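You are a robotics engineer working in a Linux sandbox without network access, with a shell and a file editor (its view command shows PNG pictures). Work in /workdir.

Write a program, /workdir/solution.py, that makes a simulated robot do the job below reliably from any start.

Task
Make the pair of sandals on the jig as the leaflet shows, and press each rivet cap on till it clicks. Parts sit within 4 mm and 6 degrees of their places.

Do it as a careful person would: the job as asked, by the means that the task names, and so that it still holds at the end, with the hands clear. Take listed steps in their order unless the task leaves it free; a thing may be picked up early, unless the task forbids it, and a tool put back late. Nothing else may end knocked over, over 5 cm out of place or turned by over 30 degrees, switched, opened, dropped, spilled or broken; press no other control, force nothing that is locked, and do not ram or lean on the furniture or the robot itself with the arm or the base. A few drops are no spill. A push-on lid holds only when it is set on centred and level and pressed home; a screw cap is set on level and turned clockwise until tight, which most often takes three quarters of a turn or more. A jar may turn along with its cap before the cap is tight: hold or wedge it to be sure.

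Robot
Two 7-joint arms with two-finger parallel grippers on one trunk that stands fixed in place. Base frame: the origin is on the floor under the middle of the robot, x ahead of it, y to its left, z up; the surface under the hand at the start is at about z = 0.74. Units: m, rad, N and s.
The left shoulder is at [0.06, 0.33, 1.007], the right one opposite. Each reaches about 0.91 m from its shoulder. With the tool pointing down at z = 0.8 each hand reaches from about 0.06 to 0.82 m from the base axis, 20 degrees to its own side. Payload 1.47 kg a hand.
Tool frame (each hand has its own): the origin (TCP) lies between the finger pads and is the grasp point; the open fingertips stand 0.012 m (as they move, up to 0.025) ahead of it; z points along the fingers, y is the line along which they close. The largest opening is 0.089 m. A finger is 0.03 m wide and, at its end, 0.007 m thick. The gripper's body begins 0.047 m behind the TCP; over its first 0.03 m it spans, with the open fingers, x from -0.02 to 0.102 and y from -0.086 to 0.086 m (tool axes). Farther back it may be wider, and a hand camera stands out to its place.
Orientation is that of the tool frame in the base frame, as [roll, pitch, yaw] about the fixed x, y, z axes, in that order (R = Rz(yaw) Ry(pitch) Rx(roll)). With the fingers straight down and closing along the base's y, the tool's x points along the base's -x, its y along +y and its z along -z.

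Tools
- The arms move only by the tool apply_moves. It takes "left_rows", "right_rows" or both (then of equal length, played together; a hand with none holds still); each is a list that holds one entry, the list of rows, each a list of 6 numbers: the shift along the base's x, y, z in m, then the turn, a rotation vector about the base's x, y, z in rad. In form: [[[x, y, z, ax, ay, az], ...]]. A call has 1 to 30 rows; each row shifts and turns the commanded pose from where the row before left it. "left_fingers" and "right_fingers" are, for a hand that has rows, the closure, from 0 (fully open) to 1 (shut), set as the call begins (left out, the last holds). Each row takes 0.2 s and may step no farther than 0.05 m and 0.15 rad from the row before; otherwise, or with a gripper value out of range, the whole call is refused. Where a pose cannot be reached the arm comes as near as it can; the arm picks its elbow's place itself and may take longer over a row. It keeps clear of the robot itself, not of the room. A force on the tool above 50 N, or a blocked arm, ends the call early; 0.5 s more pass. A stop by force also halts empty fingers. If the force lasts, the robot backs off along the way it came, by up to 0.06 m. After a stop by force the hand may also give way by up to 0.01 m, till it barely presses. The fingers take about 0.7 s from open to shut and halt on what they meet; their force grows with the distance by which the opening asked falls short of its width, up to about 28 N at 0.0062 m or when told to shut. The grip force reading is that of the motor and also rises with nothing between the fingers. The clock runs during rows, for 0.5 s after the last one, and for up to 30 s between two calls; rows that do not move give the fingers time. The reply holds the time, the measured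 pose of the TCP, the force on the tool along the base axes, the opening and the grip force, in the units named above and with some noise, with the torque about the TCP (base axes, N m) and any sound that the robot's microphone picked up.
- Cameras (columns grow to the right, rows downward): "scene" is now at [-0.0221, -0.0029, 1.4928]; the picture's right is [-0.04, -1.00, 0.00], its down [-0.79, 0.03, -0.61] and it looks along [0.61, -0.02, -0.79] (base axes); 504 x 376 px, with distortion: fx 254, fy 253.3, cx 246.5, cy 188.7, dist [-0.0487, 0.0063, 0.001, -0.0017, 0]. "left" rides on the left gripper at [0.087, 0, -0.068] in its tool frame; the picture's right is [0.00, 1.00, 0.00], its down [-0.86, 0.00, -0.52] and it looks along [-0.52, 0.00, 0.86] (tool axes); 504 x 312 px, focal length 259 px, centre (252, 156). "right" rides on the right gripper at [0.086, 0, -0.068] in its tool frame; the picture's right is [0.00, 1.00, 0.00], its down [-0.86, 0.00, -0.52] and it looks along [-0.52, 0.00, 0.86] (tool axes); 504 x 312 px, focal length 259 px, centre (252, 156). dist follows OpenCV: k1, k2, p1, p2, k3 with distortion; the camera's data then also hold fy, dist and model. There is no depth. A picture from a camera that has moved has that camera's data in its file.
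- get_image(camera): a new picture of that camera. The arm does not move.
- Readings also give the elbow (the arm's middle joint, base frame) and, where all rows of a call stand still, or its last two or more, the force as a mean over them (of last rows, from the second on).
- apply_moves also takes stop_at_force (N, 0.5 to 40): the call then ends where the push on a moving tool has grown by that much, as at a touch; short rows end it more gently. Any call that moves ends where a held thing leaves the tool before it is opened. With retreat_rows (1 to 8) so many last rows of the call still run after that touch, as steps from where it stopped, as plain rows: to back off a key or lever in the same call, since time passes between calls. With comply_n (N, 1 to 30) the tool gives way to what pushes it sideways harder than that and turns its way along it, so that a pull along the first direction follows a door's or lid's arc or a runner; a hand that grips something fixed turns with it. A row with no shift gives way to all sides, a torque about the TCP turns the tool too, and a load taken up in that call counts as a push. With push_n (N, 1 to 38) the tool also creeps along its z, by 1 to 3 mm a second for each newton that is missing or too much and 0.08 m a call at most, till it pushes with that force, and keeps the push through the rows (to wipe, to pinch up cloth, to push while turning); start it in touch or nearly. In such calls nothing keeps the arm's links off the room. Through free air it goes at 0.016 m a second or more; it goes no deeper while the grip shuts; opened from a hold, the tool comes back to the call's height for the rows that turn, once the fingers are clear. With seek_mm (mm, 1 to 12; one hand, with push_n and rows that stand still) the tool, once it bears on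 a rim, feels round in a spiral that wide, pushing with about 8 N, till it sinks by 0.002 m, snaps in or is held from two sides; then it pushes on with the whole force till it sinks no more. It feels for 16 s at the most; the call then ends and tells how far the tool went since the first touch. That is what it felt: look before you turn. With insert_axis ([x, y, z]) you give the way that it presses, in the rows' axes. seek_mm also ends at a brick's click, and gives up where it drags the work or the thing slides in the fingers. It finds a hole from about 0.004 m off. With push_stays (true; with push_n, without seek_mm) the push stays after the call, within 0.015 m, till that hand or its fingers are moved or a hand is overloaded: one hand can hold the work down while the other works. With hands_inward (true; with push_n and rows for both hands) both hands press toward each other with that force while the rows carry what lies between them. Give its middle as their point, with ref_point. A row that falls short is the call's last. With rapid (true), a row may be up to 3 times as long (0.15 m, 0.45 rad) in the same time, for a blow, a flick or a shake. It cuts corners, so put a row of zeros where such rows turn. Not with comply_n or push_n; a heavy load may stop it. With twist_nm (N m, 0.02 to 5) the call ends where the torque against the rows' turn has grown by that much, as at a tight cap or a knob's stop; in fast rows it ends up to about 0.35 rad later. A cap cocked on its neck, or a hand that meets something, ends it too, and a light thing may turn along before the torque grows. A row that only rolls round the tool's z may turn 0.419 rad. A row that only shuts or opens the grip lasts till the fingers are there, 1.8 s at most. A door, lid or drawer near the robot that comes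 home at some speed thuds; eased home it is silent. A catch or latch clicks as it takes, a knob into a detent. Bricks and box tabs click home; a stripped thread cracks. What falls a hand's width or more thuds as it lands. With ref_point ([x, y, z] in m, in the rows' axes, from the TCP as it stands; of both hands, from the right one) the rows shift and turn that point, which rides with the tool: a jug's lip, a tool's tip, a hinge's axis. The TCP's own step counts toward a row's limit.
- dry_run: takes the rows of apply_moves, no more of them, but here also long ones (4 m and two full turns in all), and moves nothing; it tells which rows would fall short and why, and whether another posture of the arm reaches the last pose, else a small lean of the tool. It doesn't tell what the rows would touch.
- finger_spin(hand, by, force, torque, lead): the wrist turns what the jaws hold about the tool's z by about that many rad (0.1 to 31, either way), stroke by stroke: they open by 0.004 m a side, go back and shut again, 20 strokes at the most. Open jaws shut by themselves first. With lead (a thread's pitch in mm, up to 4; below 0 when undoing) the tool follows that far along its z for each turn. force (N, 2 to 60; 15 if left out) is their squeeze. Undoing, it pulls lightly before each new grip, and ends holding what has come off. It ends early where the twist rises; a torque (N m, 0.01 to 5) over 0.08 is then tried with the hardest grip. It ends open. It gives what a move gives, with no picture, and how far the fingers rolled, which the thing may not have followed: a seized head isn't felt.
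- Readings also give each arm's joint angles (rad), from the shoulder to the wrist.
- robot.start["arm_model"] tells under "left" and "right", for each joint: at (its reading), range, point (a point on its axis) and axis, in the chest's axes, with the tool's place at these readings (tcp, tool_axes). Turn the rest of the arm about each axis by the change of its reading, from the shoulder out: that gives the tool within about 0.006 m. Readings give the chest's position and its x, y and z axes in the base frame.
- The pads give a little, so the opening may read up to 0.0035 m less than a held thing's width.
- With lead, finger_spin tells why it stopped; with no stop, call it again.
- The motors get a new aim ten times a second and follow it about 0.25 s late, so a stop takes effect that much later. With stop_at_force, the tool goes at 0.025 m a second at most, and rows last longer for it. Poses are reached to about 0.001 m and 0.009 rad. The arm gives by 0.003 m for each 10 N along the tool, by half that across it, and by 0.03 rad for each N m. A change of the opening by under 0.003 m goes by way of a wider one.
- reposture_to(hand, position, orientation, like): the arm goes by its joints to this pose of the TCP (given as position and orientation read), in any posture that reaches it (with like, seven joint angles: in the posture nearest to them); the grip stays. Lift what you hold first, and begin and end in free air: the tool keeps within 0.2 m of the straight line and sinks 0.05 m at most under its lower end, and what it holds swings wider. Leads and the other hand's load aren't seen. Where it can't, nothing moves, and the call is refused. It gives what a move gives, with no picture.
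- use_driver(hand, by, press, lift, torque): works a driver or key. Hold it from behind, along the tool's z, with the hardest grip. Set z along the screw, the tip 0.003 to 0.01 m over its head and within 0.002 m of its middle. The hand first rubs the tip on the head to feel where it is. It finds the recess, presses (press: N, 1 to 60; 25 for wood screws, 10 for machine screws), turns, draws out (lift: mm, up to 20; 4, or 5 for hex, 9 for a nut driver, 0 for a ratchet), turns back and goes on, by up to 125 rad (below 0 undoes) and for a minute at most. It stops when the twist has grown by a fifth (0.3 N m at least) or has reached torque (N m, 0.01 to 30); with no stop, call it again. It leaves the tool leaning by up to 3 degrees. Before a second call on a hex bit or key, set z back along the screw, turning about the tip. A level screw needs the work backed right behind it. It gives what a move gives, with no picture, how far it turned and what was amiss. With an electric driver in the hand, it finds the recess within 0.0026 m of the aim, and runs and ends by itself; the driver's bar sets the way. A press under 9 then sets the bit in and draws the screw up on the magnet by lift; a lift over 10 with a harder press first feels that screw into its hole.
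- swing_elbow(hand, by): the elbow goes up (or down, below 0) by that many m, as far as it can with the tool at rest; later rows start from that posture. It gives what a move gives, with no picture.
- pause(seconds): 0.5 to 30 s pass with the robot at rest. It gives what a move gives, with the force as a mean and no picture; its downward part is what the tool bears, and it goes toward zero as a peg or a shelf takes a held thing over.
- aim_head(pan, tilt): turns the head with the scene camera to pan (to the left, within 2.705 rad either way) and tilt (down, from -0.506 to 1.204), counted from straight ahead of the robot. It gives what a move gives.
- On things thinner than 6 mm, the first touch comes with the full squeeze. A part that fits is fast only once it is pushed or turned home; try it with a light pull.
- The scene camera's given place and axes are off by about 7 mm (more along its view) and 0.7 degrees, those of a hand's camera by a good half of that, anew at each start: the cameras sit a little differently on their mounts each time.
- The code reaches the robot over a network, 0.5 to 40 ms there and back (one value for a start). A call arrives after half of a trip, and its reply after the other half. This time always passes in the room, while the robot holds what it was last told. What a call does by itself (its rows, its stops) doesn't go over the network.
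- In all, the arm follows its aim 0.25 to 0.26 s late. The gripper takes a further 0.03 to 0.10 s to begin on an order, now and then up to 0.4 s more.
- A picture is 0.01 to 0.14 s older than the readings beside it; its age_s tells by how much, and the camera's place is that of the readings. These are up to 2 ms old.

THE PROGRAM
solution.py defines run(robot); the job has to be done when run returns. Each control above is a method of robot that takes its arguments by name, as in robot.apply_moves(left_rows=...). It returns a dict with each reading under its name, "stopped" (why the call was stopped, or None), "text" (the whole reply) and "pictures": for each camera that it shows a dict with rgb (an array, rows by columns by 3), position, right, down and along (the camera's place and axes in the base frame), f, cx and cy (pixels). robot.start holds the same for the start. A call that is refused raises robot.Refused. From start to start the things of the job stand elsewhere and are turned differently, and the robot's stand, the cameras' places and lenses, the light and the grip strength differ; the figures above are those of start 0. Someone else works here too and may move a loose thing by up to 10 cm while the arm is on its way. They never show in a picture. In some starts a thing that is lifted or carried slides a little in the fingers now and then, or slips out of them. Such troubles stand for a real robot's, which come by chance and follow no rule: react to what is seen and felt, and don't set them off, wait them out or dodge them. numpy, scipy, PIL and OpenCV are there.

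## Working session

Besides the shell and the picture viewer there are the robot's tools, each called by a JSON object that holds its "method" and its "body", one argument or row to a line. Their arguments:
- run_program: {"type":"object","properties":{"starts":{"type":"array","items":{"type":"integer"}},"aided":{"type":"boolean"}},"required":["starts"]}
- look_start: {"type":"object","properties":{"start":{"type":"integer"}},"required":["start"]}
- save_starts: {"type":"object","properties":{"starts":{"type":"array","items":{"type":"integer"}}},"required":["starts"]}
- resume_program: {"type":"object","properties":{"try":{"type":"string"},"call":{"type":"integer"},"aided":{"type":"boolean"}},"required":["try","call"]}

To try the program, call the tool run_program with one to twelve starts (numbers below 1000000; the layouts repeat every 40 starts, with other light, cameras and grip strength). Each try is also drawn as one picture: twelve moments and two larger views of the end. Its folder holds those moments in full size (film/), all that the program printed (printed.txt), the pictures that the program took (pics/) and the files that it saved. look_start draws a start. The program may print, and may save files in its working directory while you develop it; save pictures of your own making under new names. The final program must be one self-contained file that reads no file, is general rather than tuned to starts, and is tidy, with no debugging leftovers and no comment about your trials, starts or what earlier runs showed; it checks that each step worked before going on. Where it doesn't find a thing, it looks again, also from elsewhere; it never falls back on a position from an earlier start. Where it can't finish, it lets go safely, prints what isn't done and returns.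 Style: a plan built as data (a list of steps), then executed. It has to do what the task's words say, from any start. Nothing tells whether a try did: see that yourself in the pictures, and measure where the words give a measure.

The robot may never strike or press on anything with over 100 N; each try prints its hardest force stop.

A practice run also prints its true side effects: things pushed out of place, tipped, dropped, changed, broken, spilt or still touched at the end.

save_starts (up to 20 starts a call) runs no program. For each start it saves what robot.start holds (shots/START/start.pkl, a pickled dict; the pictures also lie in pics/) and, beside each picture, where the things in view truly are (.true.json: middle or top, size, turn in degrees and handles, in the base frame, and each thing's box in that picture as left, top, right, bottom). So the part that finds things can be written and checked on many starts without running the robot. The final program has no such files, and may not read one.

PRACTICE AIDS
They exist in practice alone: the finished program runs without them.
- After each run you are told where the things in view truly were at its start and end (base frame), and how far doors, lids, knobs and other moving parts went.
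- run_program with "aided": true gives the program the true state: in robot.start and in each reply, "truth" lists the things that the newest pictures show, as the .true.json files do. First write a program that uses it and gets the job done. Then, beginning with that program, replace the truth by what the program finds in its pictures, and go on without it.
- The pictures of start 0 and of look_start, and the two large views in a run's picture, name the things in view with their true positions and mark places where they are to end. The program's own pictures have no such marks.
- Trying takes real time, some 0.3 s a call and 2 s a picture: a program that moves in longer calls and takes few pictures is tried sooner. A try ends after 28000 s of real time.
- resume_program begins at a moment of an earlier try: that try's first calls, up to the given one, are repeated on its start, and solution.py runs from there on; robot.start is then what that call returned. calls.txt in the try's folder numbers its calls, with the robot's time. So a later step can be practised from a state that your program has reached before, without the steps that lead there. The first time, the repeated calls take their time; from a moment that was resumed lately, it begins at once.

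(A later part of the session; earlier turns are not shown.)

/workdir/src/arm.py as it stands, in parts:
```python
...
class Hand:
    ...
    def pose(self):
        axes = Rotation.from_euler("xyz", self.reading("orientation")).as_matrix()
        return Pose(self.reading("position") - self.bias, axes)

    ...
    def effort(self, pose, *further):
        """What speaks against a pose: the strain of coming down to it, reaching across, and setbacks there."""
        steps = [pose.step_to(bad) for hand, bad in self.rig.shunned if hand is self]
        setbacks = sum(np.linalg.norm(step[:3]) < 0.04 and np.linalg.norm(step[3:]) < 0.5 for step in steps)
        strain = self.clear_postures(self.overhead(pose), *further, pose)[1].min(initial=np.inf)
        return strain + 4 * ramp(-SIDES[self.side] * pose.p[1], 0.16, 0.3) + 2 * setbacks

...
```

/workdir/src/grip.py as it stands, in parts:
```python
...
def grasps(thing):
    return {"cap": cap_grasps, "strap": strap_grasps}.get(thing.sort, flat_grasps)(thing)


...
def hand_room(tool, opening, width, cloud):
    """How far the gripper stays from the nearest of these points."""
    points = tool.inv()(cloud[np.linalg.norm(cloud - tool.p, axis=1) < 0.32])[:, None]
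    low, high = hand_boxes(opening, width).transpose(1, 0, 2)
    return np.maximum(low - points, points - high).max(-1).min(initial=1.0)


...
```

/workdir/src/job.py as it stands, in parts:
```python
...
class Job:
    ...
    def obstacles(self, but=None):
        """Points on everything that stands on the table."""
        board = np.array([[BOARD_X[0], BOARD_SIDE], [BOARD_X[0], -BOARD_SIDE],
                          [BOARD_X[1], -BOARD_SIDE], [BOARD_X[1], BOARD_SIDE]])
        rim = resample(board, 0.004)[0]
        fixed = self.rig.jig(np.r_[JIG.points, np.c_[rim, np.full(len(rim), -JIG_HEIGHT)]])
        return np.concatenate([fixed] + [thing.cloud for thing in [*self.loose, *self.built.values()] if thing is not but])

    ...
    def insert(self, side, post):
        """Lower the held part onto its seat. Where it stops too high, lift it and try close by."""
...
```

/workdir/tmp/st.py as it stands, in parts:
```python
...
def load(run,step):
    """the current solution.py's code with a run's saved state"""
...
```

{"method": "run_program", "body": {
  "starts": [41,42,44,45,47,48,53,55,79,75]
}}

```text
start 41: the program ran to its end; ended at 832 s after 583 calls; force stops 0; side effects: none; picture: runs/034_start41/film.png
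truly, at the start (base frame, m): left-foot sandal sole middle [0.6, 0.16, 0.764], turned -90.0 degrees; left-foot cork footbed middle [0.588, 0.354, 0.754], turned 39.0 degrees; red toe strap middle [0.416, 0.382, 0.76], turned 139.0 degrees; brown instep strap middle [0.459, 0.26, 0.772], turned -88.0 degrees; right-foot sandal sole middle [0.6, -0.25, 0.764], turned -90.0 degrees; right-foot cork footbed middle [0.6, -0.382, 0.754], turned -90.0 degrees; red toe strap middle [0.391, -0.443, 0.753], turned 129.0 degrees; brown instep strap middle [0.388, -0.328, 0.769], turned 43.0 degrees; rivet cap middle [0.414, 0.132, 0.754], turned -103.0 degrees; rivet cap middle [0.362, 0.303, 0.745], turned 30.0 degrees; rivet cap middle [0.362, -0.05, 0.746], turned 89.0 degrees; rivet cap middle [0.361, 0.212, 0.745], turned 118.0 degrees; rivet cap middle [0.362, 0.168, 0.745], turned 13.0 degrees; rivet cap middle [0.408, -0.235, 0.754], turned 119.0 degrees; rivet cap middle [0.363, -0.099, 0.745], turned 172.0 degrees; rivet cap middle [0.366, -0.193, 0.745], turned 158.0 degrees
truly, at the end (base frame, m): left-foot sandal sole middle [0.591, 0.017, 0.78], turned -91.0 degrees; left-foot cork footbed middle [0.592, 0.017, 0.782], turned -91.0 degrees; red toe strap middle [0.634, 0.016, 0.801], turned 90.0 degrees; brown instep strap middle [0.561, 0.018, 0.81], turned -90.0 degrees; right-foot sandal sole middle [0.59, -0.107, 0.78], turned -90.0 degrees; right-foot cork footbed middle [0.591, -0.107, 0.782], turned -90.0 degrees; red toe strap middle [0.634, -0.108, 0.801], turned 90.0 degrees; brown instep strap middle [0.56, -0.106, 0.81], turned 90.0 degrees; rivet cap middle [0.559, -0.145, 0.795], turned 1.0 degrees; rivet cap middle [0.634, -0.064, 0.795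], turned 118.0 degrees; rivet cap middle [0.633, -0.15, 0.795], turned 157.0 degrees; yellow right-foot shoe last middle [0.19, -0.748, 1.074], turned 99.0 degrees
cap 4 of the right sandal: the cap does not go onto its seat
Both sandals are made.

start 42: the program ran to its end; ended at 857 s after 587 calls; force stops 0; side effects: none; picture: runs/034_start42/film.png
truly, at the start (base frame, m): left-foot sandal sole middle [0.6, 0.26, 0.764], turned -90.0 degrees; left-foot cork footbed middle [0.578, 0.44, 0.754], turned -115.0 degrees; red toe strap middle [0.424, 0.392, 0.763], turned -94.0 degrees; brown instep strap middle [0.363, 0.171, 0.764], turned -89.0 degrees; right-foot sandal sole middle [0.6, -0.15, 0.764], turned -90.0 degrees; right-foot cork footbed middle [0.617, -0.346, 0.754], turned 110.0 degrees; red toe strap middle [0.418, -0.336, 0.763], turned -156.0 degrees; brown instep strap middle [0.44, -0.15, 0.772], turned -90.0 degrees; rivet cap middle [0.39, -0.095, 0.754], turned -118.0 degrees; rivet cap middle [0.42, 0.286, 0.754], turned -48.0 degrees; rivet cap middle [0.368, 0.077, 0.745], turned -82.0 degrees; rivet cap middle [0.454, 0.295, 0.754], turned 151.0 degrees; rivet cap middle [0.369, -0.221, 0.745], turned 148.0 degrees; rivet cap middle [0.378, 0.006, 0.745], turned 171.0 degrees; rivet cap middle [0.395, -0.034, 0.754], turned -176.0 degrees; rivet cap middle [0.507, -0.231, 0.754], turned -132.0 degrees
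truly, at the end (base frame, m): left-foot sandal sole middle [0.591, 0.118, 0.78], turned -90.0 degrees; left-foot cork footbed middle [0.59, 0.117, 0.782], turned -90.0 degrees; red toe strap middle [0.634, 0.117, 0.801], turned -90.0 degrees; brown instep strap middle [0.56, 0.118, 0.81], turned -89.0 degrees; right-foot sandal sole middle [0.591, -0.007, 0.78], turned -90.0 degrees; right-foot cork footbed middle [0.59, -0.007, 0.782], turned -89.0 degrees; red toe strap middle [0.634, -0.006, 0.801], turned -90.0 degrees; brown instep strap middle [0.559, -0.008, 0.81], turned -89.0 degrees; rivet cap middle [0.56, -0.046, 0.795], turned 19.0 degrees; rivet cap middle [0.634, -0.05, 0.795], turned 115.0 degrees
right sole on the right sandal: the right sole does not sit right
cap 1 of the left sandal: the cap did not click
Both sandals are made.

start 44: the program ran to its end; ended at 855 s after 603 calls; force stops 0; side effects: none; picture: runs/034_start44/film.png
truly, at the start (base frame, m): left-foot sandal sole middle [0.65, 0.21, 0.764], turned -90.0 degrees; left-foot cork footbed middle [0.638, 0.38, 0.754], turned -122.0 degrees; red toe strap middle [0.432, 0.356, 0.76], turned 102.0 degrees; brown instep strap middle [0.461, 0.105, 0.772], turned -93.0 degrees; right-foot sandal sole middle [0.65, -0.2, 0.764], turned -90.0 degrees; right-foot cork footbed middle [0.65, -0.332, 0.754], turned -90.0 degrees; red toe strap middle [0.423, -0.118, 0.76], turned -109.0 degrees; brown instep strap middle [0.454, -0.313, 0.772], turned -44.0 degrees; rivet cap middle [0.461, 0.181, 0.754], turned 0.0 degrees; rivet cap middle [0.41, -0.209, 0.745], turned 114.0 degrees; rivet cap middle [0.422, 0.269, 0.745], turned -172.0 degrees; rivet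 cap middle [0.5, 0.279, 0.754], turned 59.0 degrees; rivet cap middle [0.529, -0.248, 0.754], turned -62.0 degrees; rivet cap middle [0.448, -0.02, 0.754], turned 65.0 degrees; rivet cap middle [0.408, 0.01, 0.745], turned -137.0 degrees; rivet cap middle [0.501, -0.179, 0.754], turned 116.0 degrees
truly, at the end (base frame, m): left-foot sandal sole middle [0.641, 0.067, 0.78], turned -91.0 degrees; left-foot cork footbed middle [0.641, 0.067, 0.782], turned -91.0 degrees; red toe strap middle [0.684, 0.066, 0.801], turned -90.0 degrees; brown instep strap middle [0.611, 0.068, 0.81], turned -90.0 degrees; right-foot sandal sole middle [0.642, -0.057, 0.78], turned -90.0 degrees; right-foot cork footbed middle [0.643, -0.057, 0.782], turned -90.0 degrees; red toe strap middle [0.685, -0.058, 0.801], turned 90.0 degrees; brown instep strap middle [0.612, -0.056, 0.81], turned -90.0 degrees; rivet cap middle [0.684, 0.024, 0.795], turned 88.0 degrees; rivet cap middle [0.685, 0.11, 0.795], turned 58.0 degrees; rivet cap middle [0.61, 0.03, 0.795], turned -138.0 degrees
red strap on the left sandal: the red strap does not go onto its seat
Both sandals are made.

start 45: the program ran to its end; ended at 686 s after 465 calls; force stops 0; side effects: none; picture: runs/034_start45/film.png
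truly, at the start (base frame, m): left-foot sandal sole middle [0.55, 0.21, 0.764], turned -90.0 degrees; left-foot cork footbed middle [0.57, 0.403, 0.754], turned -25.0 degrees; red toe strap middle [0.348, 0.403, 0.759], turned 26.0 degrees; brown instep strap middle [0.39, 0.21, 0.772], turned -90.0 degrees; right-foot sandal sole middle [0.55, -0.2, 0.764], turned -90.0 degrees; right-foot cork footbed middle [0.559, -0.396, 0.754], turned 141.0 degrees; red toe strap middle [0.39, -0.332, 0.763], turned -90.0 degrees; brown instep strap middle [0.372, -0.223, 0.772], turned -22.0 degrees; rivet cap middle [0.368, -0.125, 0.754], turned 136.0 degrees; rivet cap middle [0.359, 0.252, 0.754], turned -24.0 degrees; rivet cap middle [0.352, -0.386, 0.754], turned -128.0 degrees; rivet cap middle [0.431, -0.33, 0.754], turned -157.0 degrees; sandal jig middle [0.54, 0.005, 0.759], turned -90.0 degrees; sandal making board middle [0.505, 0.005, 0.744], turned -90.0 degrees
truly, at the end (base frame, m): left-foot sandal sole middle [0.541, 0.066, 0.78], turned -90.0 degrees; left-foot cork footbed middle [0.542, 0.066, 0.782], turned -90.0 degrees; red toe strap middle [0.585, 0.066, 0.801], turned 90.0 degrees; brown instep strap middle [0.51, 0.066, 0.81], turned -91.0 degrees; right-foot sandal sole middle [0.541, -0.057, 0.78], turned -90.0 degrees; right-foot cork footbed middle [0.542, -0.058, 0.782], turned -90.0 degrees; red toe strap middle [0.584, -0.058, 0.801], turned -90.0 degrees; brown instep strap middle [0.511, -0.058, 0.81], turned -90.0 degrees; rivet cap middle [0.584, 0.109, 0.795], turned 66.0 degrees
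Both sandals are made.

start 47: the program ran to its end; ended at 1087 s after 797 calls; force stops 0; side effects: none; picture: runs/034_start47/film.png
truly, at the start (base frame, m): left-foot sandal sole middle [0.6, 0.26, 0.764], turned -90.0 degrees; left-foot cork footbed middle [0.572, 0.45, 0.754], turned -33.0 degrees; red toe strap middle [0.407, 0.359, 0.76], turned -179.0 degrees; brown instep strap middle [0.394, 0.456, 0.769], turned -30.0 degrees; right-foot sandal sole middle [0.6, -0.15, 0.764], turned -90.0 degrees; right-foot cork footbed middle [0.651, -0.327, 0.754], turned -176.0 degrees; red toe strap middle [0.385, -0.301, 0.76], turned 54.0 degrees; brown instep strap middle [0.391, -0.133, 0.769], turned -120.0 degrees; rivet cap middle [0.381, -0.026, 0.745], turned -85.0 degrees; rivet cap middle [0.439, -0.058, 0.754], turned -7.0 degrees; rivet cap middle [0.358, 0.241, 0.745], turned -155.0 degrees; rivet cap middle [0.365, 0.051, 0.745], turned 104.0 degrees; rivet cap middle [0.407, 0.172, 0.754], turned 66.0 degrees; rivet cap middle [0.538, -0.233, 0.754], turned -23.0 degrees; rivet cap middle [0.375, 0.291, 0.745], turned 118.0 degrees; rivet cap middle [0.405, 0.208, 0.754], turned 127.0 degrees
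truly, at the end (base frame, m): left-foot sandal sole middle [0.59, 0.117, 0.78], turned -91.0 degrees; left-foot cork footbed middle [0.589, 0.116, 0.782], turned -91.0 degrees; red toe strap middle [0.634, 0.116, 0.801], turned 89.0 degrees; brown instep strap middle [0.559, 0.118, 0.81], turned -91.0 degrees; right-foot sandal sole middle [0.591, -0.008, 0.78], turned -89.0 degrees; right-foot cork footbed middle [0.591, -0.007, 0.782], turned -89.0 degrees; red toe strap middle [0.634, -0.008, 0.801], turned 90.0 degrees; brown instep strap middle [0.559, -0.008, 0.81], turned -89.0 degrees; rivet cap middle [0.56, 0.03, 0.795], turned -168.0 degrees; rivet cap middle [0.559, 0.08, 0.795], turned 105.0 degrees; rivet cap middle [0.56, 0.156, 0.795], turned 156.0 degrees
cap 2 of the left sandal: the cap slipped out of the fingers
cap 4 of the right sandal: no cap is to be seen
cap 4 of the right sandal: no cap is to be seen
cap 4 of the right sandal: no cap is to be seen
cap 4 of the right sandal: no cap is to be seen
cap 4 of the right sandal: no cap is to be seen
cap 4 of the right sandal: no cap is to be seen
cap 4 of the right sandal: no cap is to be seen
cap 4 of the right sandal: no cap is to be seen
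Not done: cap 4 of the right sandal

start 48: the program ran to its end; ended at 743 s after 521 calls; force stops 0; side effects: none; picture: runs/034_start48/film.png
truly, at the start (base frame, m): left-foot sandal sole middle [0.6, 0.26, 0.764], turned -90.0 degrees; left-foot cork footbed middle [0.6, 0.392, 0.754], turned -90.0 degrees; red toe strap middle [0.539, 0.488, 0.754], turned -167.0 degrees; brown instep strap middle [0.41, 0.28, 0.772], turned -137.0 degrees; right-foot sandal sole middle [0.6, -0.15, 0.764], turned -90.0 degrees; right-foot cork footbed middle [0.594, -0.337, 0.754], turned -150.0 degrees; red toe strap middle [0.403, -0.367, 0.76], turned -113.0 degrees; brown instep strap middle [0.44, -0.15, 0.772], turned -90.0 degrees; rivet cap middle [0.36, 0.108, 0.745], turned -42.0 degrees; rivet cap middle [0.371, 0.066, 0.745], turned -165.0 degrees; rivet cap middle [0.395, -0.067, 0.754], turned 11.0 degrees; rivet cap middle [0.358, 0.005, 0.745], turned -70.0 degrees; rivet cap middle [0.402, 0.158, 0.754], turned -43.0 degrees; rivet cap middle [0.394, -0.007, 0.754], turned 60.0 degrees; rivet cap middle [0.371, 0.214, 0.745], turned -105.0 degrees; sandal jig middle [0.59, 0.055, 0.759], turned -90.0 degrees
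truly, at the end (base frame, m): left-foot sandal sole middle [0.591, 0.116, 0.78], turned -90.0 degrees; left-foot cork footbed middle [0.591, 0.116, 0.782], turned -90.0 degrees; red toe strap middle [0.634, 0.117, 0.801], turned -90.0 degrees; brown instep strap middle [0.56, 0.116, 0.81], turned -90.0 degrees; right-foot sandal sole middle [0.59, -0.007, 0.78], turned -89.0 degrees; right-foot cork footbed middle [0.59, -0.008, 0.782], turned -90.0 degrees; red toe strap middle [0.632, -0.007, 0.801], turned 91.0 degrees; brown instep strap middle [0.559, -0.007, 0.81], turned -88.0 degrees; rivet cap middle [0.56, 0.078, 0.795], turned -99.0 degrees; rivet cap middle [0.634, 0.074, 0.795], turned -133.0 degrees; rivet cap middle [0.632, 0.037, 0.795], turned -100.0 degrees
Both sandals are made.

start 53: the program ran to its end; ended at 371 s after 167 calls; force stops 0; side effects: none; picture: runs/034_start53/film.png
truly, at the start (base frame, m): left-foot sandal sole middle [0.55, 0.16, 0.764], turned -90.0 degrees; left-foot cork footbed middle [0.55, 0.292, 0.754], turned -90.0 degrees; red toe strap middle [0.362, 0.374, 0.76], turned -86.0 degrees; brown instep strap middle [0.386, 0.134, 0.772], turned -154.0 degrees; right-foot sandal sole middle [0.55, -0.25, 0.764], turned -90.0 degrees; right-foot cork footbed middle [0.515, -0.427, 0.754], turned 166.0 degrees; red toe strap middle [0.627, -0.383, 0.763], turned 90.0 degrees; brown instep strap middle [0.39, -0.25, 0.772], turned -90.0 degrees; rivet cap middle [0.354, -0.055, 0.754], turned 17.0 degrees; rivet cap middle [0.331, -0.18, 0.745], turned 88.0 degrees; rivet cap middle [0.427, -0.228, 0.754], turned 75.0 degrees; rivet cap middle [0.31, 0.077, 0.745], turned -108.0 degrees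; rivet cap middle [0.331, -0.135, 0.745], turned 76.0 degrees; rivet cap middle [0.407, -0.457, 0.745], turned -124.0 degrees; rivet cap middle [0.355, -0.232, 0.754], turned 69.0 degrees; sandal jig middle [0.54, -0.045, 0.759], turned -90.0 degrees
truly, at the end (base frame, m): left-foot sandal sole middle [0.541, 0.017, 0.78], turned -90.0 degrees; left-foot cork footbed middle [0.55, 0.292, 0.754], turned -90.0 degrees; red toe strap middle [0.362, 0.374, 0.76], turned -86.0 degrees; brown instep strap middle [0.386, 0.134, 0.772], turned -154.0 degrees; right-foot sandal sole middle [0.55, -0.25, 0.764], turned -90.0 degrees; right-foot cork footbed middle [0.515, -0.427, 0.754], turned 166.0 degrees; red toe strap middle [0.627, -0.383, 0.763], turned 90.0 degrees; brown instep strap middle [0.39, -0.25, 0.772], turned -90.0 degrees; rivet cap middle [0.354, -0.055, 0.754], turned 17.0 degrees; rivet cap middle [0.331, -0.18, 0.745], turned 88.0 degrees; rivet cap middle [0.429, -0.364, 0.754], turned 28.0 degrees; rivet cap middle [0.31, 0.077, 0.745], turned -108.0 degrees; rivet cap middle [0.331, -0.135, 0.745], turned 76.0 degrees; rivet cap middle [0.344, 0.193, 0.754], turned 87.0 degrees; rivet cap middle [0.355, -0.232, 0.754], turned 69.0 degrees; yellow right-foot shoe last middle [0.14, -0.748, 1.074], turned 99.0 degrees
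left sole on the left sandal: the left sole is no longer where it was
right sole on the right sandal: the fingers met something on their way down to the cap
right sole on the right sandal: no hand can take the right footbed where it lies
right sole on the right sandal: no hand can take the right footbed where it lies
right sole on the right sandal: no hand can take the right footbed where it lies
right sole on the right sandal: no hand can take the right footbed where it lies
right sole on the right sandal: no hand can take the right footbed where it lies
right sole on the right sandal: no hand can take the right footbed where it lies
right sole on the right sandal: no hand can take the right footbed where it lies
Not done: right sole on the right sandal

start 55: the program ran to its end; ended at 676 s after 486 calls; force stops 0; side effects: none; picture: runs/034_start55/film.png
truly, at the start (base frame, m): left-foot sandal sole middle [0.65, 0.21, 0.764], turned -90.0 degrees; left-foot cork footbed middle [0.597, 0.391, 0.754], turned -166.0 degrees; red toe strap middle [0.48, 0.38, 0.763], turned 73.0 degrees; brown instep strap middle [0.412, 0.305, 0.764], turned -91.0 degrees; right-foot sandal sole middle [0.65, -0.2, 0.764], turned -90.0 degrees; right-foot cork footbed middle [0.631, -0.397, 0.754], turned 149.0 degrees; red toe strap middle [0.475, -0.39, 0.76], turned 49.0 degrees; brown instep strap middle [0.437, -0.26, 0.769], turned -142.0 degrees; rivet cap middle [0.459, 0.217, 0.754], turned 70.0 degrees; rivet cap middle [0.409, 0.105, 0.745], turned -142.0 degrees; rivet cap middle [0.41, 0.205, 0.745], turned 58.0 degrees; rivet cap middle [0.415, -0.049, 0.745], turned 84.0 degrees; rivet cap middle [0.491, 0.058, 0.754], turned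 -24.0 degrees; rivet cap middle [0.444, 0.183, 0.754], turned -171.0 degrees; rivet cap middle [0.47, -0.171, 0.754], turned -103.0 degrees; rivet cap middle [0.405, -0.181, 0.745], turned 87.0 degrees
truly, at the end (base frame, m): left-foot sandal sole middle [0.641, 0.066, 0.78], turned -90.0 degrees; left-foot cork footbed middle [0.641, 0.065, 0.782], turned -90.0 degrees; red toe strap middle [0.684, 0.066, 0.801], turned 90.0 degrees; brown instep strap middle [0.61, 0.066, 0.81], turned -90.0 degrees; right-foot sandal sole middle [0.639, -0.057, 0.78], turned -90.0 degrees; right-foot cork footbed middle [0.64, -0.057, 0.782], turned -90.0 degrees; red toe strap middle [0.681, -0.058, 0.801], turned 90.0 degrees; brown instep strap middle [0.609, -0.058, 0.81], turned -90.0 degrees; rivet cap middle [0.683, 0.109, 0.795], turned 159.0 degrees; rivet cap middle [0.608, -0.019, 0.795], turned 83.0 degrees; rivet cap middle [0.608, -0.095, 0.795], turned 156.0 degrees; rivet cap middle [0.61, 0.104, 0.795], turned -171.0 degrees; yellow right-foot shoe last middle [0.24, -0.698, 1.074], turned 99.0 degrees; yellow left-foot shoe last middle [0.11, -0.698, 1.074], turned 96.0 degrees
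Both sandals are made.

start 79: the program ran to its end; ended at 766 s after 533 calls; force stops 0; side effects: none; picture: runs/034_start79/film.png
truly, at the start (base frame, m): left-foot sandal sole middle [0.55, 0.26, 0.764], turned -90.0 degrees; left-foot cork footbed middle [0.574, 0.418, 0.754], turned 112.0 degrees; red toe strap middle [0.35, 0.211, 0.76], turned 35.0 degrees; brown instep strap middle [0.315, 0.48, 0.764], turned -95.0 degrees; right-foot sandal sole middle [0.55, -0.15, 0.764], turned -90.0 degrees; right-foot cork footbed middle [0.55, -0.282, 0.754], turned -90.0 degrees; red toe strap middle [0.477, -0.384, 0.754], turned 0.0 degrees; brown instep strap middle [0.39, -0.15, 0.772], turned -90.0 degrees; rivet cap middle [0.353, 0.321, 0.754], turned -168.0 degrees; rivet cap middle [0.351, -0.092, 0.754], turned -12.0 degrees; rivet cap middle [0.366, -0.232, 0.754], turned -77.0 degrees; rivet cap middle [0.372, 0.135, 0.754], turned -14.0 degrees; rivet cap middle [0.339, -0.357, 0.746], turned 0.0 degrees; sandal jig middle [0.54, 0.055, 0.759], turned -90.0 degrees; sandal making board middle [0.505, 0.055, 0.744], turned -90.0 degrees
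truly, at the end (base frame, m): left-foot sandal sole middle [0.541, 0.117, 0.78], turned -90.0 degrees; left-foot cork footbed middle [0.541, 0.116, 0.782], turned -90.0 degrees; red toe strap middle [0.583, 0.116, 0.801], turned 90.0 degrees; brown instep strap middle [0.509, 0.118, 0.81], turned -91.0 degrees; right-foot sandal sole middle [0.541, -0.007, 0.78], turned -90.0 degrees; right-foot cork footbed middle [0.541, -0.007, 0.782], turned -90.0 degrees; red toe strap middle [0.584, -0.007, 0.801], turned -90.0 degrees; brown instep strap middle [0.511, -0.007, 0.81], turned -90.0 degrees; rivet cap middle [0.584, -0.051, 0.795], turned -71.0 degrees; rivet cap middle [0.51, -0.045, 0.795], turned -24.0 degrees
Both sandals are made.

start 75: the program ran to its end; ended at 926 s after 586 calls; force stops 0; side effects: none; picture: runs/034_start75/film.png
truly, at the start (base frame, m): left-foot sandal sole middle [0.45, 0.21, 0.764], turned -90.0 degrees; left-foot cork footbed middle [0.446, 0.367, 0.754], turned -111.0 degrees; red toe strap middle [0.29, 0.342, 0.763], turned -90.0 degrees; brown instep strap middle [0.206, 0.349, 0.75], turned 101.0 degrees; right-foot sandal sole middle [0.45, -0.2, 0.764], turned -90.0 degrees; right-foot cork footbed middle [0.45, -0.332, 0.754], turned -90.0 degrees; red toe strap middle [0.231, -0.223, 0.76], turned 70.0 degrees; brown instep strap middle [0.29, -0.2, 0.772], turned -90.0 degrees; sandal jig middle [0.44, 0.005, 0.759], turned -90.0 degrees; sandal making board middle [0.405, 0.005, 0.744], turned -90.0 degrees; sandal leaflet middle [0.743, 0.014, 0.873], turned -91.0 degrees; blue sock middle [0.656, -0.419, 0.743]; yellow duster middle [0.733, 0.359, 0.756]
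truly, at the end (base frame, m): left-foot sandal sole middle [0.441, 0.067, 0.78], turned -90.0 degrees; left-foot cork footbed middle [0.441, 0.066, 0.782], turned -90.0 degrees; red toe strap middle [0.484, 0.067, 0.801], turned -90.0 degrees; brown instep strap middle [0.41, 0.066, 0.81], turned 90.0 degrees; right-foot sandal sole middle [0.44, -0.057, 0.78], turned -91.0 degrees; right-foot cork footbed middle [0.44, -0.058, 0.782], turned -91.0 degrees; red toe strap middle [0.483, -0.057, 0.801], turned -91.0 degrees; brown instep strap middle [0.409, -0.058, 0.81], turned -90.0 degrees; rivet cap middle [0.408, -0.095, 0.795], turned -85.0 degrees; rivet cap middle [0.482, -0.101, 0.795], turned -71.0 degrees; rivet cap middle [0.483, -0.015, 0.795], turned -86.0 degrees; blue sock middle [0.656, -0.419, 0.743]
red strap on the left sandal: the red strap does not sit right
Both sandals are made.
```

```bash
cd /workdir; ./L 034_start53 | cut -c1-420 | head -70
```

```text
== find the jig (step 0, call 0, cpu 1)
== set up the right camera (step 1, call 0, cpu 1)
calibrated right [-2.  -0.5  5.   7.6  2.3 -3.6 -1.8] [ 0.541  -0.0445  0.7696] 0.0022 0.95
== set up the left camera (step 2, call 21, cpu 3)
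calibrated left [-2.6 -1.1 -1.9  4.  -1.2  2.3 -1.3] [ 0.5408 -0.045   0.7686] -0.0037 0.95
== look over the parts (step 3, call 42, cpu 6)
survey [('right footbed', 0.99, [0.516, -0.426, 0.755], 0), ('left footbed', 0.96, [0.551, 0.292, 0.754], 0), ('left sole', 0.94, [0.551, 0.159, 0.763], 1), ('right sole'
== left sole on the left sandal (step 4, call 62, cpu 22)
   seen left sole 0.98 [0.5505 0.1604 0.7638] tilt 0  None
TROUBLE the left sole is no longer where it was
   state 50 (at 50, call 67, cpu 25)
survey [('right footbed', 0.99, [0.516, -0.426, 0.755], 0), ('left footbed', 0.96, [0.551, 0.292, 0.754], 0), ('right sole', 0.94, [0.551, -0.25, 0.764], 0), ('red strap'
   seen left sole 0.98 [0.5771 0.1468 0.7638] tilt 0  None
   seen left sole 0.97 [0.5771 0.1469 0.7639] tilt 0 confirmed [0.98, 0.96]
move right left sole seat [0.477 0.017 0.792]
   held left sole 0.93 [ 0.7  0.7  0.  -4.2 -1.9 -4.3] [64.1  0.7 28.5]
   held left sole 0.87 [-0.   0.   0.  -0.8  0.5  0.3] [64.1  0.7 28.6]
   jig [-0.2  0.8 -0.  -0.   0.  -2. ] 0.98
   held left sole 0.84 [-0.   0.  -0.   0.9 -0.2 -0.1] [64.1  0.7 28.5]
   jig [-0.2  0.2 -0.  -0.  -0.  -0.3] 0.69
   inserted [0. 0.] [ 0.8  0.5  0.5 -4.4  2.  -0.8]
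   check left sole 0.45 [ 0.7  0.2 -0.2 -1.   0.6 -3.1] high -0.1 0.76
   jig [-0.3  0.5 -0.  -0.   0.  -0.5] 0.76
   sandal [ 0.8 61.8 -4.2] -0.0029
== right sole on the right sandal (step 5, call 112, cpu 33)
      bore [-0.  0.  1.] [array([], dtype=float64), array([-0.52])]
   seen cap 0.89 [ 0.4287 -0.2282  0.7525] tilt 0  None
      bore [ 0.   -0.01  1.  ] [array([], dtype=float64), array([-0.53,  0.07])]
   seen cap 0.84 [ 0.4282 -0.2275  0.7525] tilt 0 confirmed [0.91, 1.0]
move right cap aside [ 0.435 -0.359  0.776]
TROUBLE the fingers met something on their way down to the cap
   state 51 (at 51, call 123, cpu 39)
      bore [0.   0.01 1.  ] [array([], dtype=float64), array([-0.54])]
   seen cap 0.9 [ 0.4292 -0.2282  0.7525] tilt 0  None
      bore [0. 0. 1.] [array([], dtype=float64), array([-0.44,  0.01])]
   seen cap 0.8 [ 0.4281 -0.2281  0.7525] tilt 0 confirmed [0.79, 0.99]
move right cap aside [ 0.435 -0.359  0.776]
   held cap 1.0 [-0.4  0.  -1.6  0.   1.8 -0. ] [-8.7  0.  22.2]
   held cap 1.0 [-0.1 -0.   0.1  0.   2.4 -0. ] [-8.8  0.  22.4]
   seen right footbed 1.0 [ 0.5158 -0.4258  0.7549] tilt 0  None
TROUBLE no hand can take the right footbed where it lies
   state 52 (at 52, call 147, cpu 66)
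   seen right footbed 1.0 [ 0.5161 -0.4261  0.7548] tilt 0  None
TROUBLE no hand can take the right footbed where it lies
   state 53 (at 53, call 150, cpu 86)
   seen right footbed 1.0 [ 0.5152 -0.4263  0.7548] tilt 0  None
TROUBLE no hand can take the right footbed where it lies
   state 54 (at 54, call 153, cpu 106)
   seen right footbed 0.99 [ 0.5155 -0.426   0.7547] tilt 0  None
TROUBLE no hand can take the right footbed where it lies
   state 55 (at 55, call 156, cpu 121)
   seen right footbed 1.0 [ 0.5156 -0.426   0.7547] tilt 0  None
TROUBLE no hand can take the right footbed where it lies
   state 56 (at 56, call 159, cpu 136)
   seen right footbed 1.0 [ 0.515  -0.4264  0.7548] tilt 0  None
TROUBLE no hand can take the right footbed where it lies
   state 57 (at 57, call 162, cpu 149)
   seen right footbed 1.0 [ 0.5159 -0.4262  0.7547] tilt 0  None
TROUBLE no hand can take the right footbed where it lies
   state 58 (at 58, call 165, cpu 167)
END ['right sole on the right sandal'] 371.4 cpu 168
```

View /workdir/runs/034_start53/film.png

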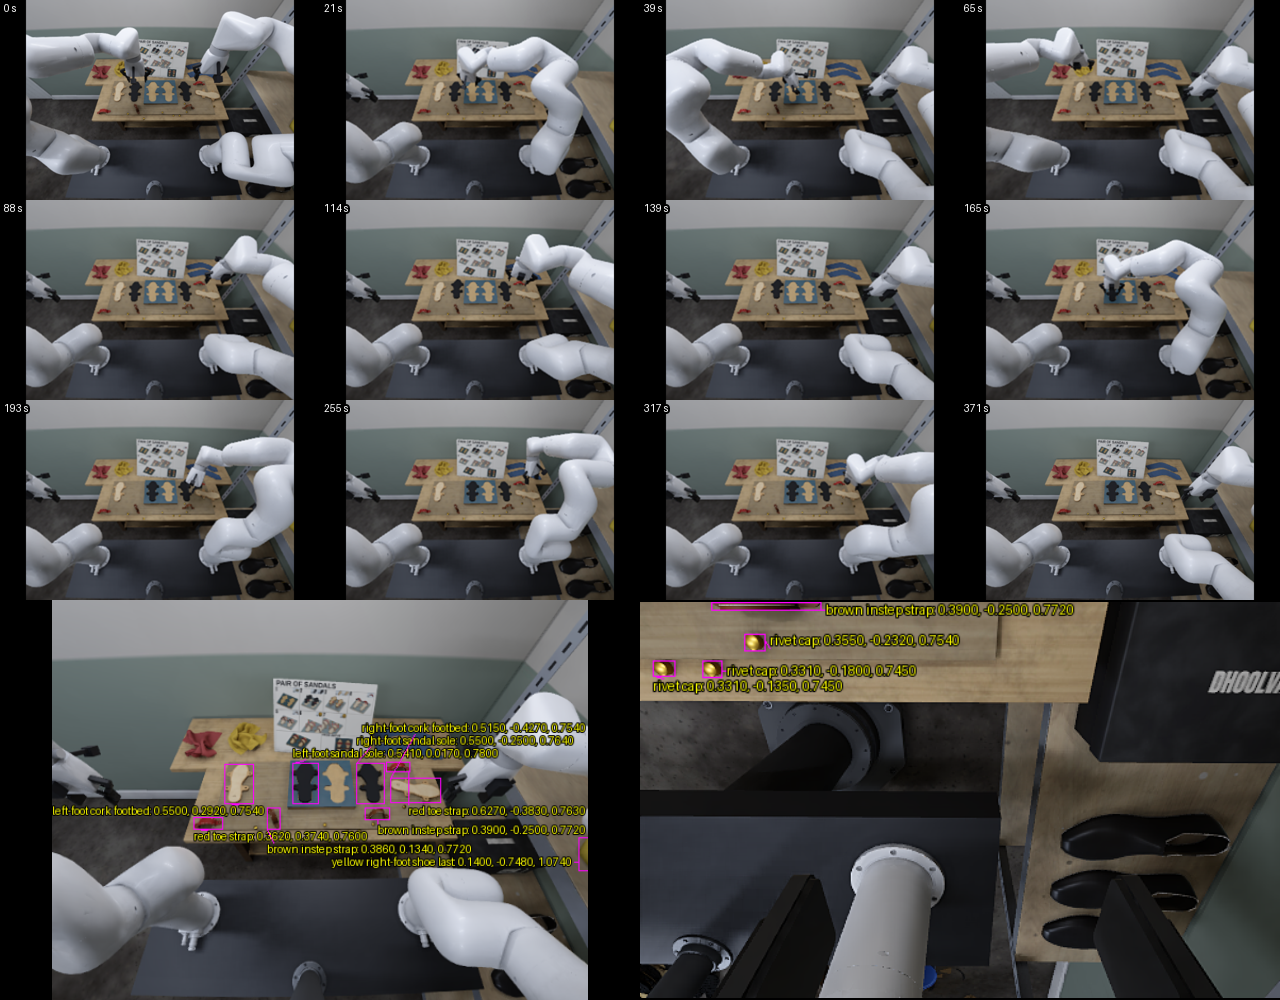

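```bash
cd /workdir && cat tmp/st.py; cat > tmp/x.py <<'EOF'
import sys; sys.path.insert(0,'tmp')
from st import *
m,job=load('034_start53',53)
import numpy as np
for t in job.loose: print(t.kind, np.round(t.middle,3), round(t.score,2), round(t.pose.yaw,2), round(t.pose.tilt,2))
for kind in ('right sole','right footbed'):
    th=[t for t in job.loose if t.kind==kind][0]
    cloud=job.obstacles(th)
    for g in m.grasps(th):
        room=m.hand_room(g.tool,g.opening,g.width,cloud)
        who=min([(m.hand_room(g.tool,g.opening,g.width,o.cloud),o.kind) for o in job.loose if o is not th])
        print(kind,g.use,np.round(g.tool.p,3),round(g.cost,1),round(room,4),who,[round(h.effort(g.tool),1) for h in job.hands.values()])
EOF
python3 tmp/x.py
```

```text
import sys,pickle,glob,os,io,types,builtins,time,re
import numpy as np
from scipy.spatial.transform import Rotation
def load(run,step):
    """the current solution.py's code with a run's saved state"""
    d=glob.glob('/workdir/runs/'+run+'*')[0]
    os.makedirs('/workdir/tmp/w',exist_ok=True); os.chdir('/workdir/tmp/w')
    m=types.ModuleType('sol'); sys.modules['sol']=m
    exec(compile(open('/workdir/solution.py').read(),'/workdir/solution.py','exec'),m.__dict__)
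    m.log=lambda *a:None
    job=m._restore(open(d+f'/state{step:02d}.pkl','rb').read(),types.SimpleNamespace(start=None))
    m._patch(job)
    if job.rig.readings is None:
        L=open(d+'/log.txt').read(); pre=L[:L.index(f'(step {step},')]
        ns=re.findall(r'pic v(\d+)',pre)
        rd=job.rig.readings=dict(pickle.load(open(d+f'/v{ns[-1] if ns else "000"}.pkl','rb'))[1])
        for s,h in job.hands.items():
            q=np.array(re.findall(rf' {s[0]} n\d+ p.* q\[([^]]*)\]',pre)[-1].split(),float)
            put(job,h,h.aim,q,True)
    return m,job
def put(job,h,pose,q,snap=False):
    m=sys.modules['sol']
    for _ in range(12):
        pts,ax,p,R=h.chain.forward(q[None]); e=np.r_[pose.p-p[0],0.3*m.turn_of(pose.R@R[0].T)]
        J=np.concatenate([np.cross(ax[0],p[0]-pts[0]),0.3*ax[0]],1)
        q=q+J@np.linalg.solve(J.T@J+1e-4*np.eye(6),e)
    rd=job.rig.readings; rd[h.side+'_joint angles']=q; rd[h.side+'_position']=pose.p+h.bias
    rd[h.side+'_orientation']=Rotation.from_matrix(pose.R).as_euler('xyz'); rd['stopped']=None
class Pic(Exception): pass
def fake(m,job,say=print):
    """moves are only pretended; the first picture ends it"""
    def call(control,**a):
        h=job.hands[a.get('hand') or ('left' if 'left_rows' in a else 'right')]
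        if control=='reposture_to':
            put(job,h,m.Pose(a['position'],Rotation.from_euler('xyz',a['orientation']).as_matrix()),np.array(a['like']))
            say('repos',h.side,np.round(a['position'],3),np.round(a['orientation'],2),np.round(a['like'],1))
        else:
            for r in a[h.side+'_rows'][0]: put(job,h,h.pose.nudged(np.array(r)),h.joints)
        return job.rig.readings
    def pic(c): raise Pic()
    job.rig.call,job.rig.picture=call,pic
left footbed [0.551 0.292 0.754] 0.96 -0.0 0.0
right sole [ 0.551 -0.25   0.764] 0.94 0.0 0.02
red strap [ 0.628 -0.383  0.763] 0.92 0.0 0.02
cap [ 0.408 -0.457  0.745] 0.81 0.0 0.0
cap [0.31  0.078 0.743] 0.8 0.0 0.0
red strap [0.363 0.374 0.759] 0.8 0.08 0.11
cap [0.344 0.193 0.751] 0.78 0.0 0.0
cap [ 0.354 -0.055  0.753] 0.77 0.0 0.0
brown strap [ 0.39  -0.25   0.773] 0.75 0.0 0.01
cap [ 0.33  -0.136  0.742] 0.73 0.0 0.0
cap [ 0.331 -0.18   0.744] 0.7 0.0 0.0
brown strap [0.386 0.134 0.771] 0.7 2.02 0.01
cap [ 0.356 -0.232  0.754] 0.59 0.0 0.0
left sole [ 0.551 -0.25   0.764] 0.65 0.0 0.04
cap [ 0.429 -0.364  0.753] 1.0 -2.35 0.0
right footbed [ 0.516 -0.426  0.755] 1.0 -1.81 0.0
right sole fit [ 0.487 -0.25   0.778] 0.0 -0.0066 (np.float64(-0.006642988620840493), 'left sole') [np.float64(3.9), np.float64(0.0)]
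right sole fit [ 0.484 -0.25   0.779] 1.2 -0.0056 (np.float64(-0.005571792714958265), 'left sole') [np.float64(2.6), np.float64(0.0)]
right sole fit [ 0.489 -0.25   0.779] 1.2 -0.0056 (np.float64(-0.005557652788861042), 'left sole') [np.float64(inf), np.float64(0.0)]
right sole fit [ 0.487 -0.25   0.778] 0.8 -0.0066 (np.float64(-0.006642988620840493), 'left sole') [np.float64(3.9), np.float64(1.7)]
right sole fit [ 0.489 -0.25   0.779] 2.0 -0.0056 (np.float64(-0.005557652788861042), 'left sole') [np.float64(inf), np.float64(1.4)]
right sole fit [ 0.484 -0.25   0.779] 2.0 -0.0056 (np.float64(-0.005571792714958265), 'left sole') [np.float64(2.6), np.float64(0.8)]
right sole shift [ 0.553 -0.253  0.772] 2.0 -0.0095 (np.float64(-0.009500064586464529), 'left sole') [np.float64(inf), np.float64(0.9)]
right sole shift [ 0.553 -0.253  0.772] 2.0 -0.0095 (np.float64(-0.009500064586464529), 'left sole') [np.float64(inf), np.float64(0.0)]
right sole shift [ 0.52  -0.206  0.777] 4.0 -0.0109 (np.float64(-0.010924002971572075), 'left sole') [np.float64(1.3), np.float64(0.0)]
right sole shift [ 0.52  -0.206  0.777] 4.0 -0.0109 (np.float64(-0.010924002971572075), 'left sole') [np.float64(1.3), np.float64(0.0)]
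right sole shift [ 0.594 -0.303  0.775] 9.0 -0.0087 (np.float64(-0.008749940646749173), 'left sole') [np.float64(inf), np.float64(0.0)]
right sole shift [ 0.594 -0.303  0.775] 9.0 -0.0087 (np.float64(-0.008749940646749173), 'left sole') [np.float64(inf), np.float64(0.0)]
right sole shift [ 0.594 -0.196  0.777] 9.0 -0.0088 (np.float64(-0.008812346671415259), 'left sole') [np.float64(inf), np.float64(0.0)]
right sole shift [ 0.594 -0.196  0.777] 9.0 -0.0088 (np.float64(-0.008812346671415259), 'left sole') [np.float64(inf), np.float64(0.0)]
right footbed fit [ 0.532 -0.364  0.774] 0.0 0.0169 (np.float64(0.016883389594372557), 'red strap') [np.float64(inf), np.float64(0.0)]
right footbed fit [ 0.532 -0.361  0.776] 1.2 0.0184 (np.float64(0.018421181562695378), 'red strap') [np.float64(inf), np.float64(0.0)]
right footbed fit [ 0.531 -0.367  0.776] 1.2 0.0188 (np.float64(0.018752498433814914), 'red strap') [np.float64(inf), np.float64(0.0)]
right footbed fit [ 0.532 -0.364  0.774] 0.8 0.0169 (np.float64(0.016883389594372557), 'red strap') [np.float64(inf), np.float64(0.0)]
right footbed fit [ 0.531 -0.367  0.776] 2.0 0.0188 (np.float64(0.018752498433814914), 'red strap') [np.float64(inf), np.float64(0.0)]
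right footbed fit [ 0.532 -0.361  0.776] 2.0 0.0184 (np.float64(0.018421181562695378), 'red strap') [np.float64(inf), np.float64(0.0)]
right footbed shift [ 0.512 -0.427  0.772] 2.0 0.003 (np.float64(0.02571957603565083), 'red strap') [np.float64(inf), np.float64(0.0)]
right footbed shift [ 0.512 -0.427  0.772] 2.0 0.003 (np.float64(0.02571957603565083), 'red strap') [np.float64(inf), np.float64(0.6)]
right footbed shift [ 0.566 -0.407  0.777] 4.0 0.0088 (np.float64(0.018950673865990655), 'red strap') [np.float64(inf), np.float64(1.1)]
right footbed shift [ 0.566 -0.407  0.777] 4.0 0.0088 (np.float64(0.018950673865990655), 'red strap') [np.float64(inf), np.float64(0.0)]
right footbed shift [ 0.454 -0.455  0.777] 9.0 0.0027 (np.float64(0.02149127841212818), 'cap') [np.float64(inf), np.float64(inf)]
right footbed shift [ 0.454 -0.455  0.777] 9.0 0.0027 (np.float64(0.02149127841212818), 'cap') [np.float64(inf), np.float64(1.4)]
right footbed shift [ 0.558 -0.481  0.777] 9.0 0.0064 (np.float64(0.026376358157602156), 'red strap') [np.float64(inf), np.float64(3.0)]
right footbed shift [ 0.558 -0.481  0.777] 9.0 0.0064 (np.float64(0.026376358157602156), 'red strap') [np.float64(inf), np.float64(2.5)]
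```

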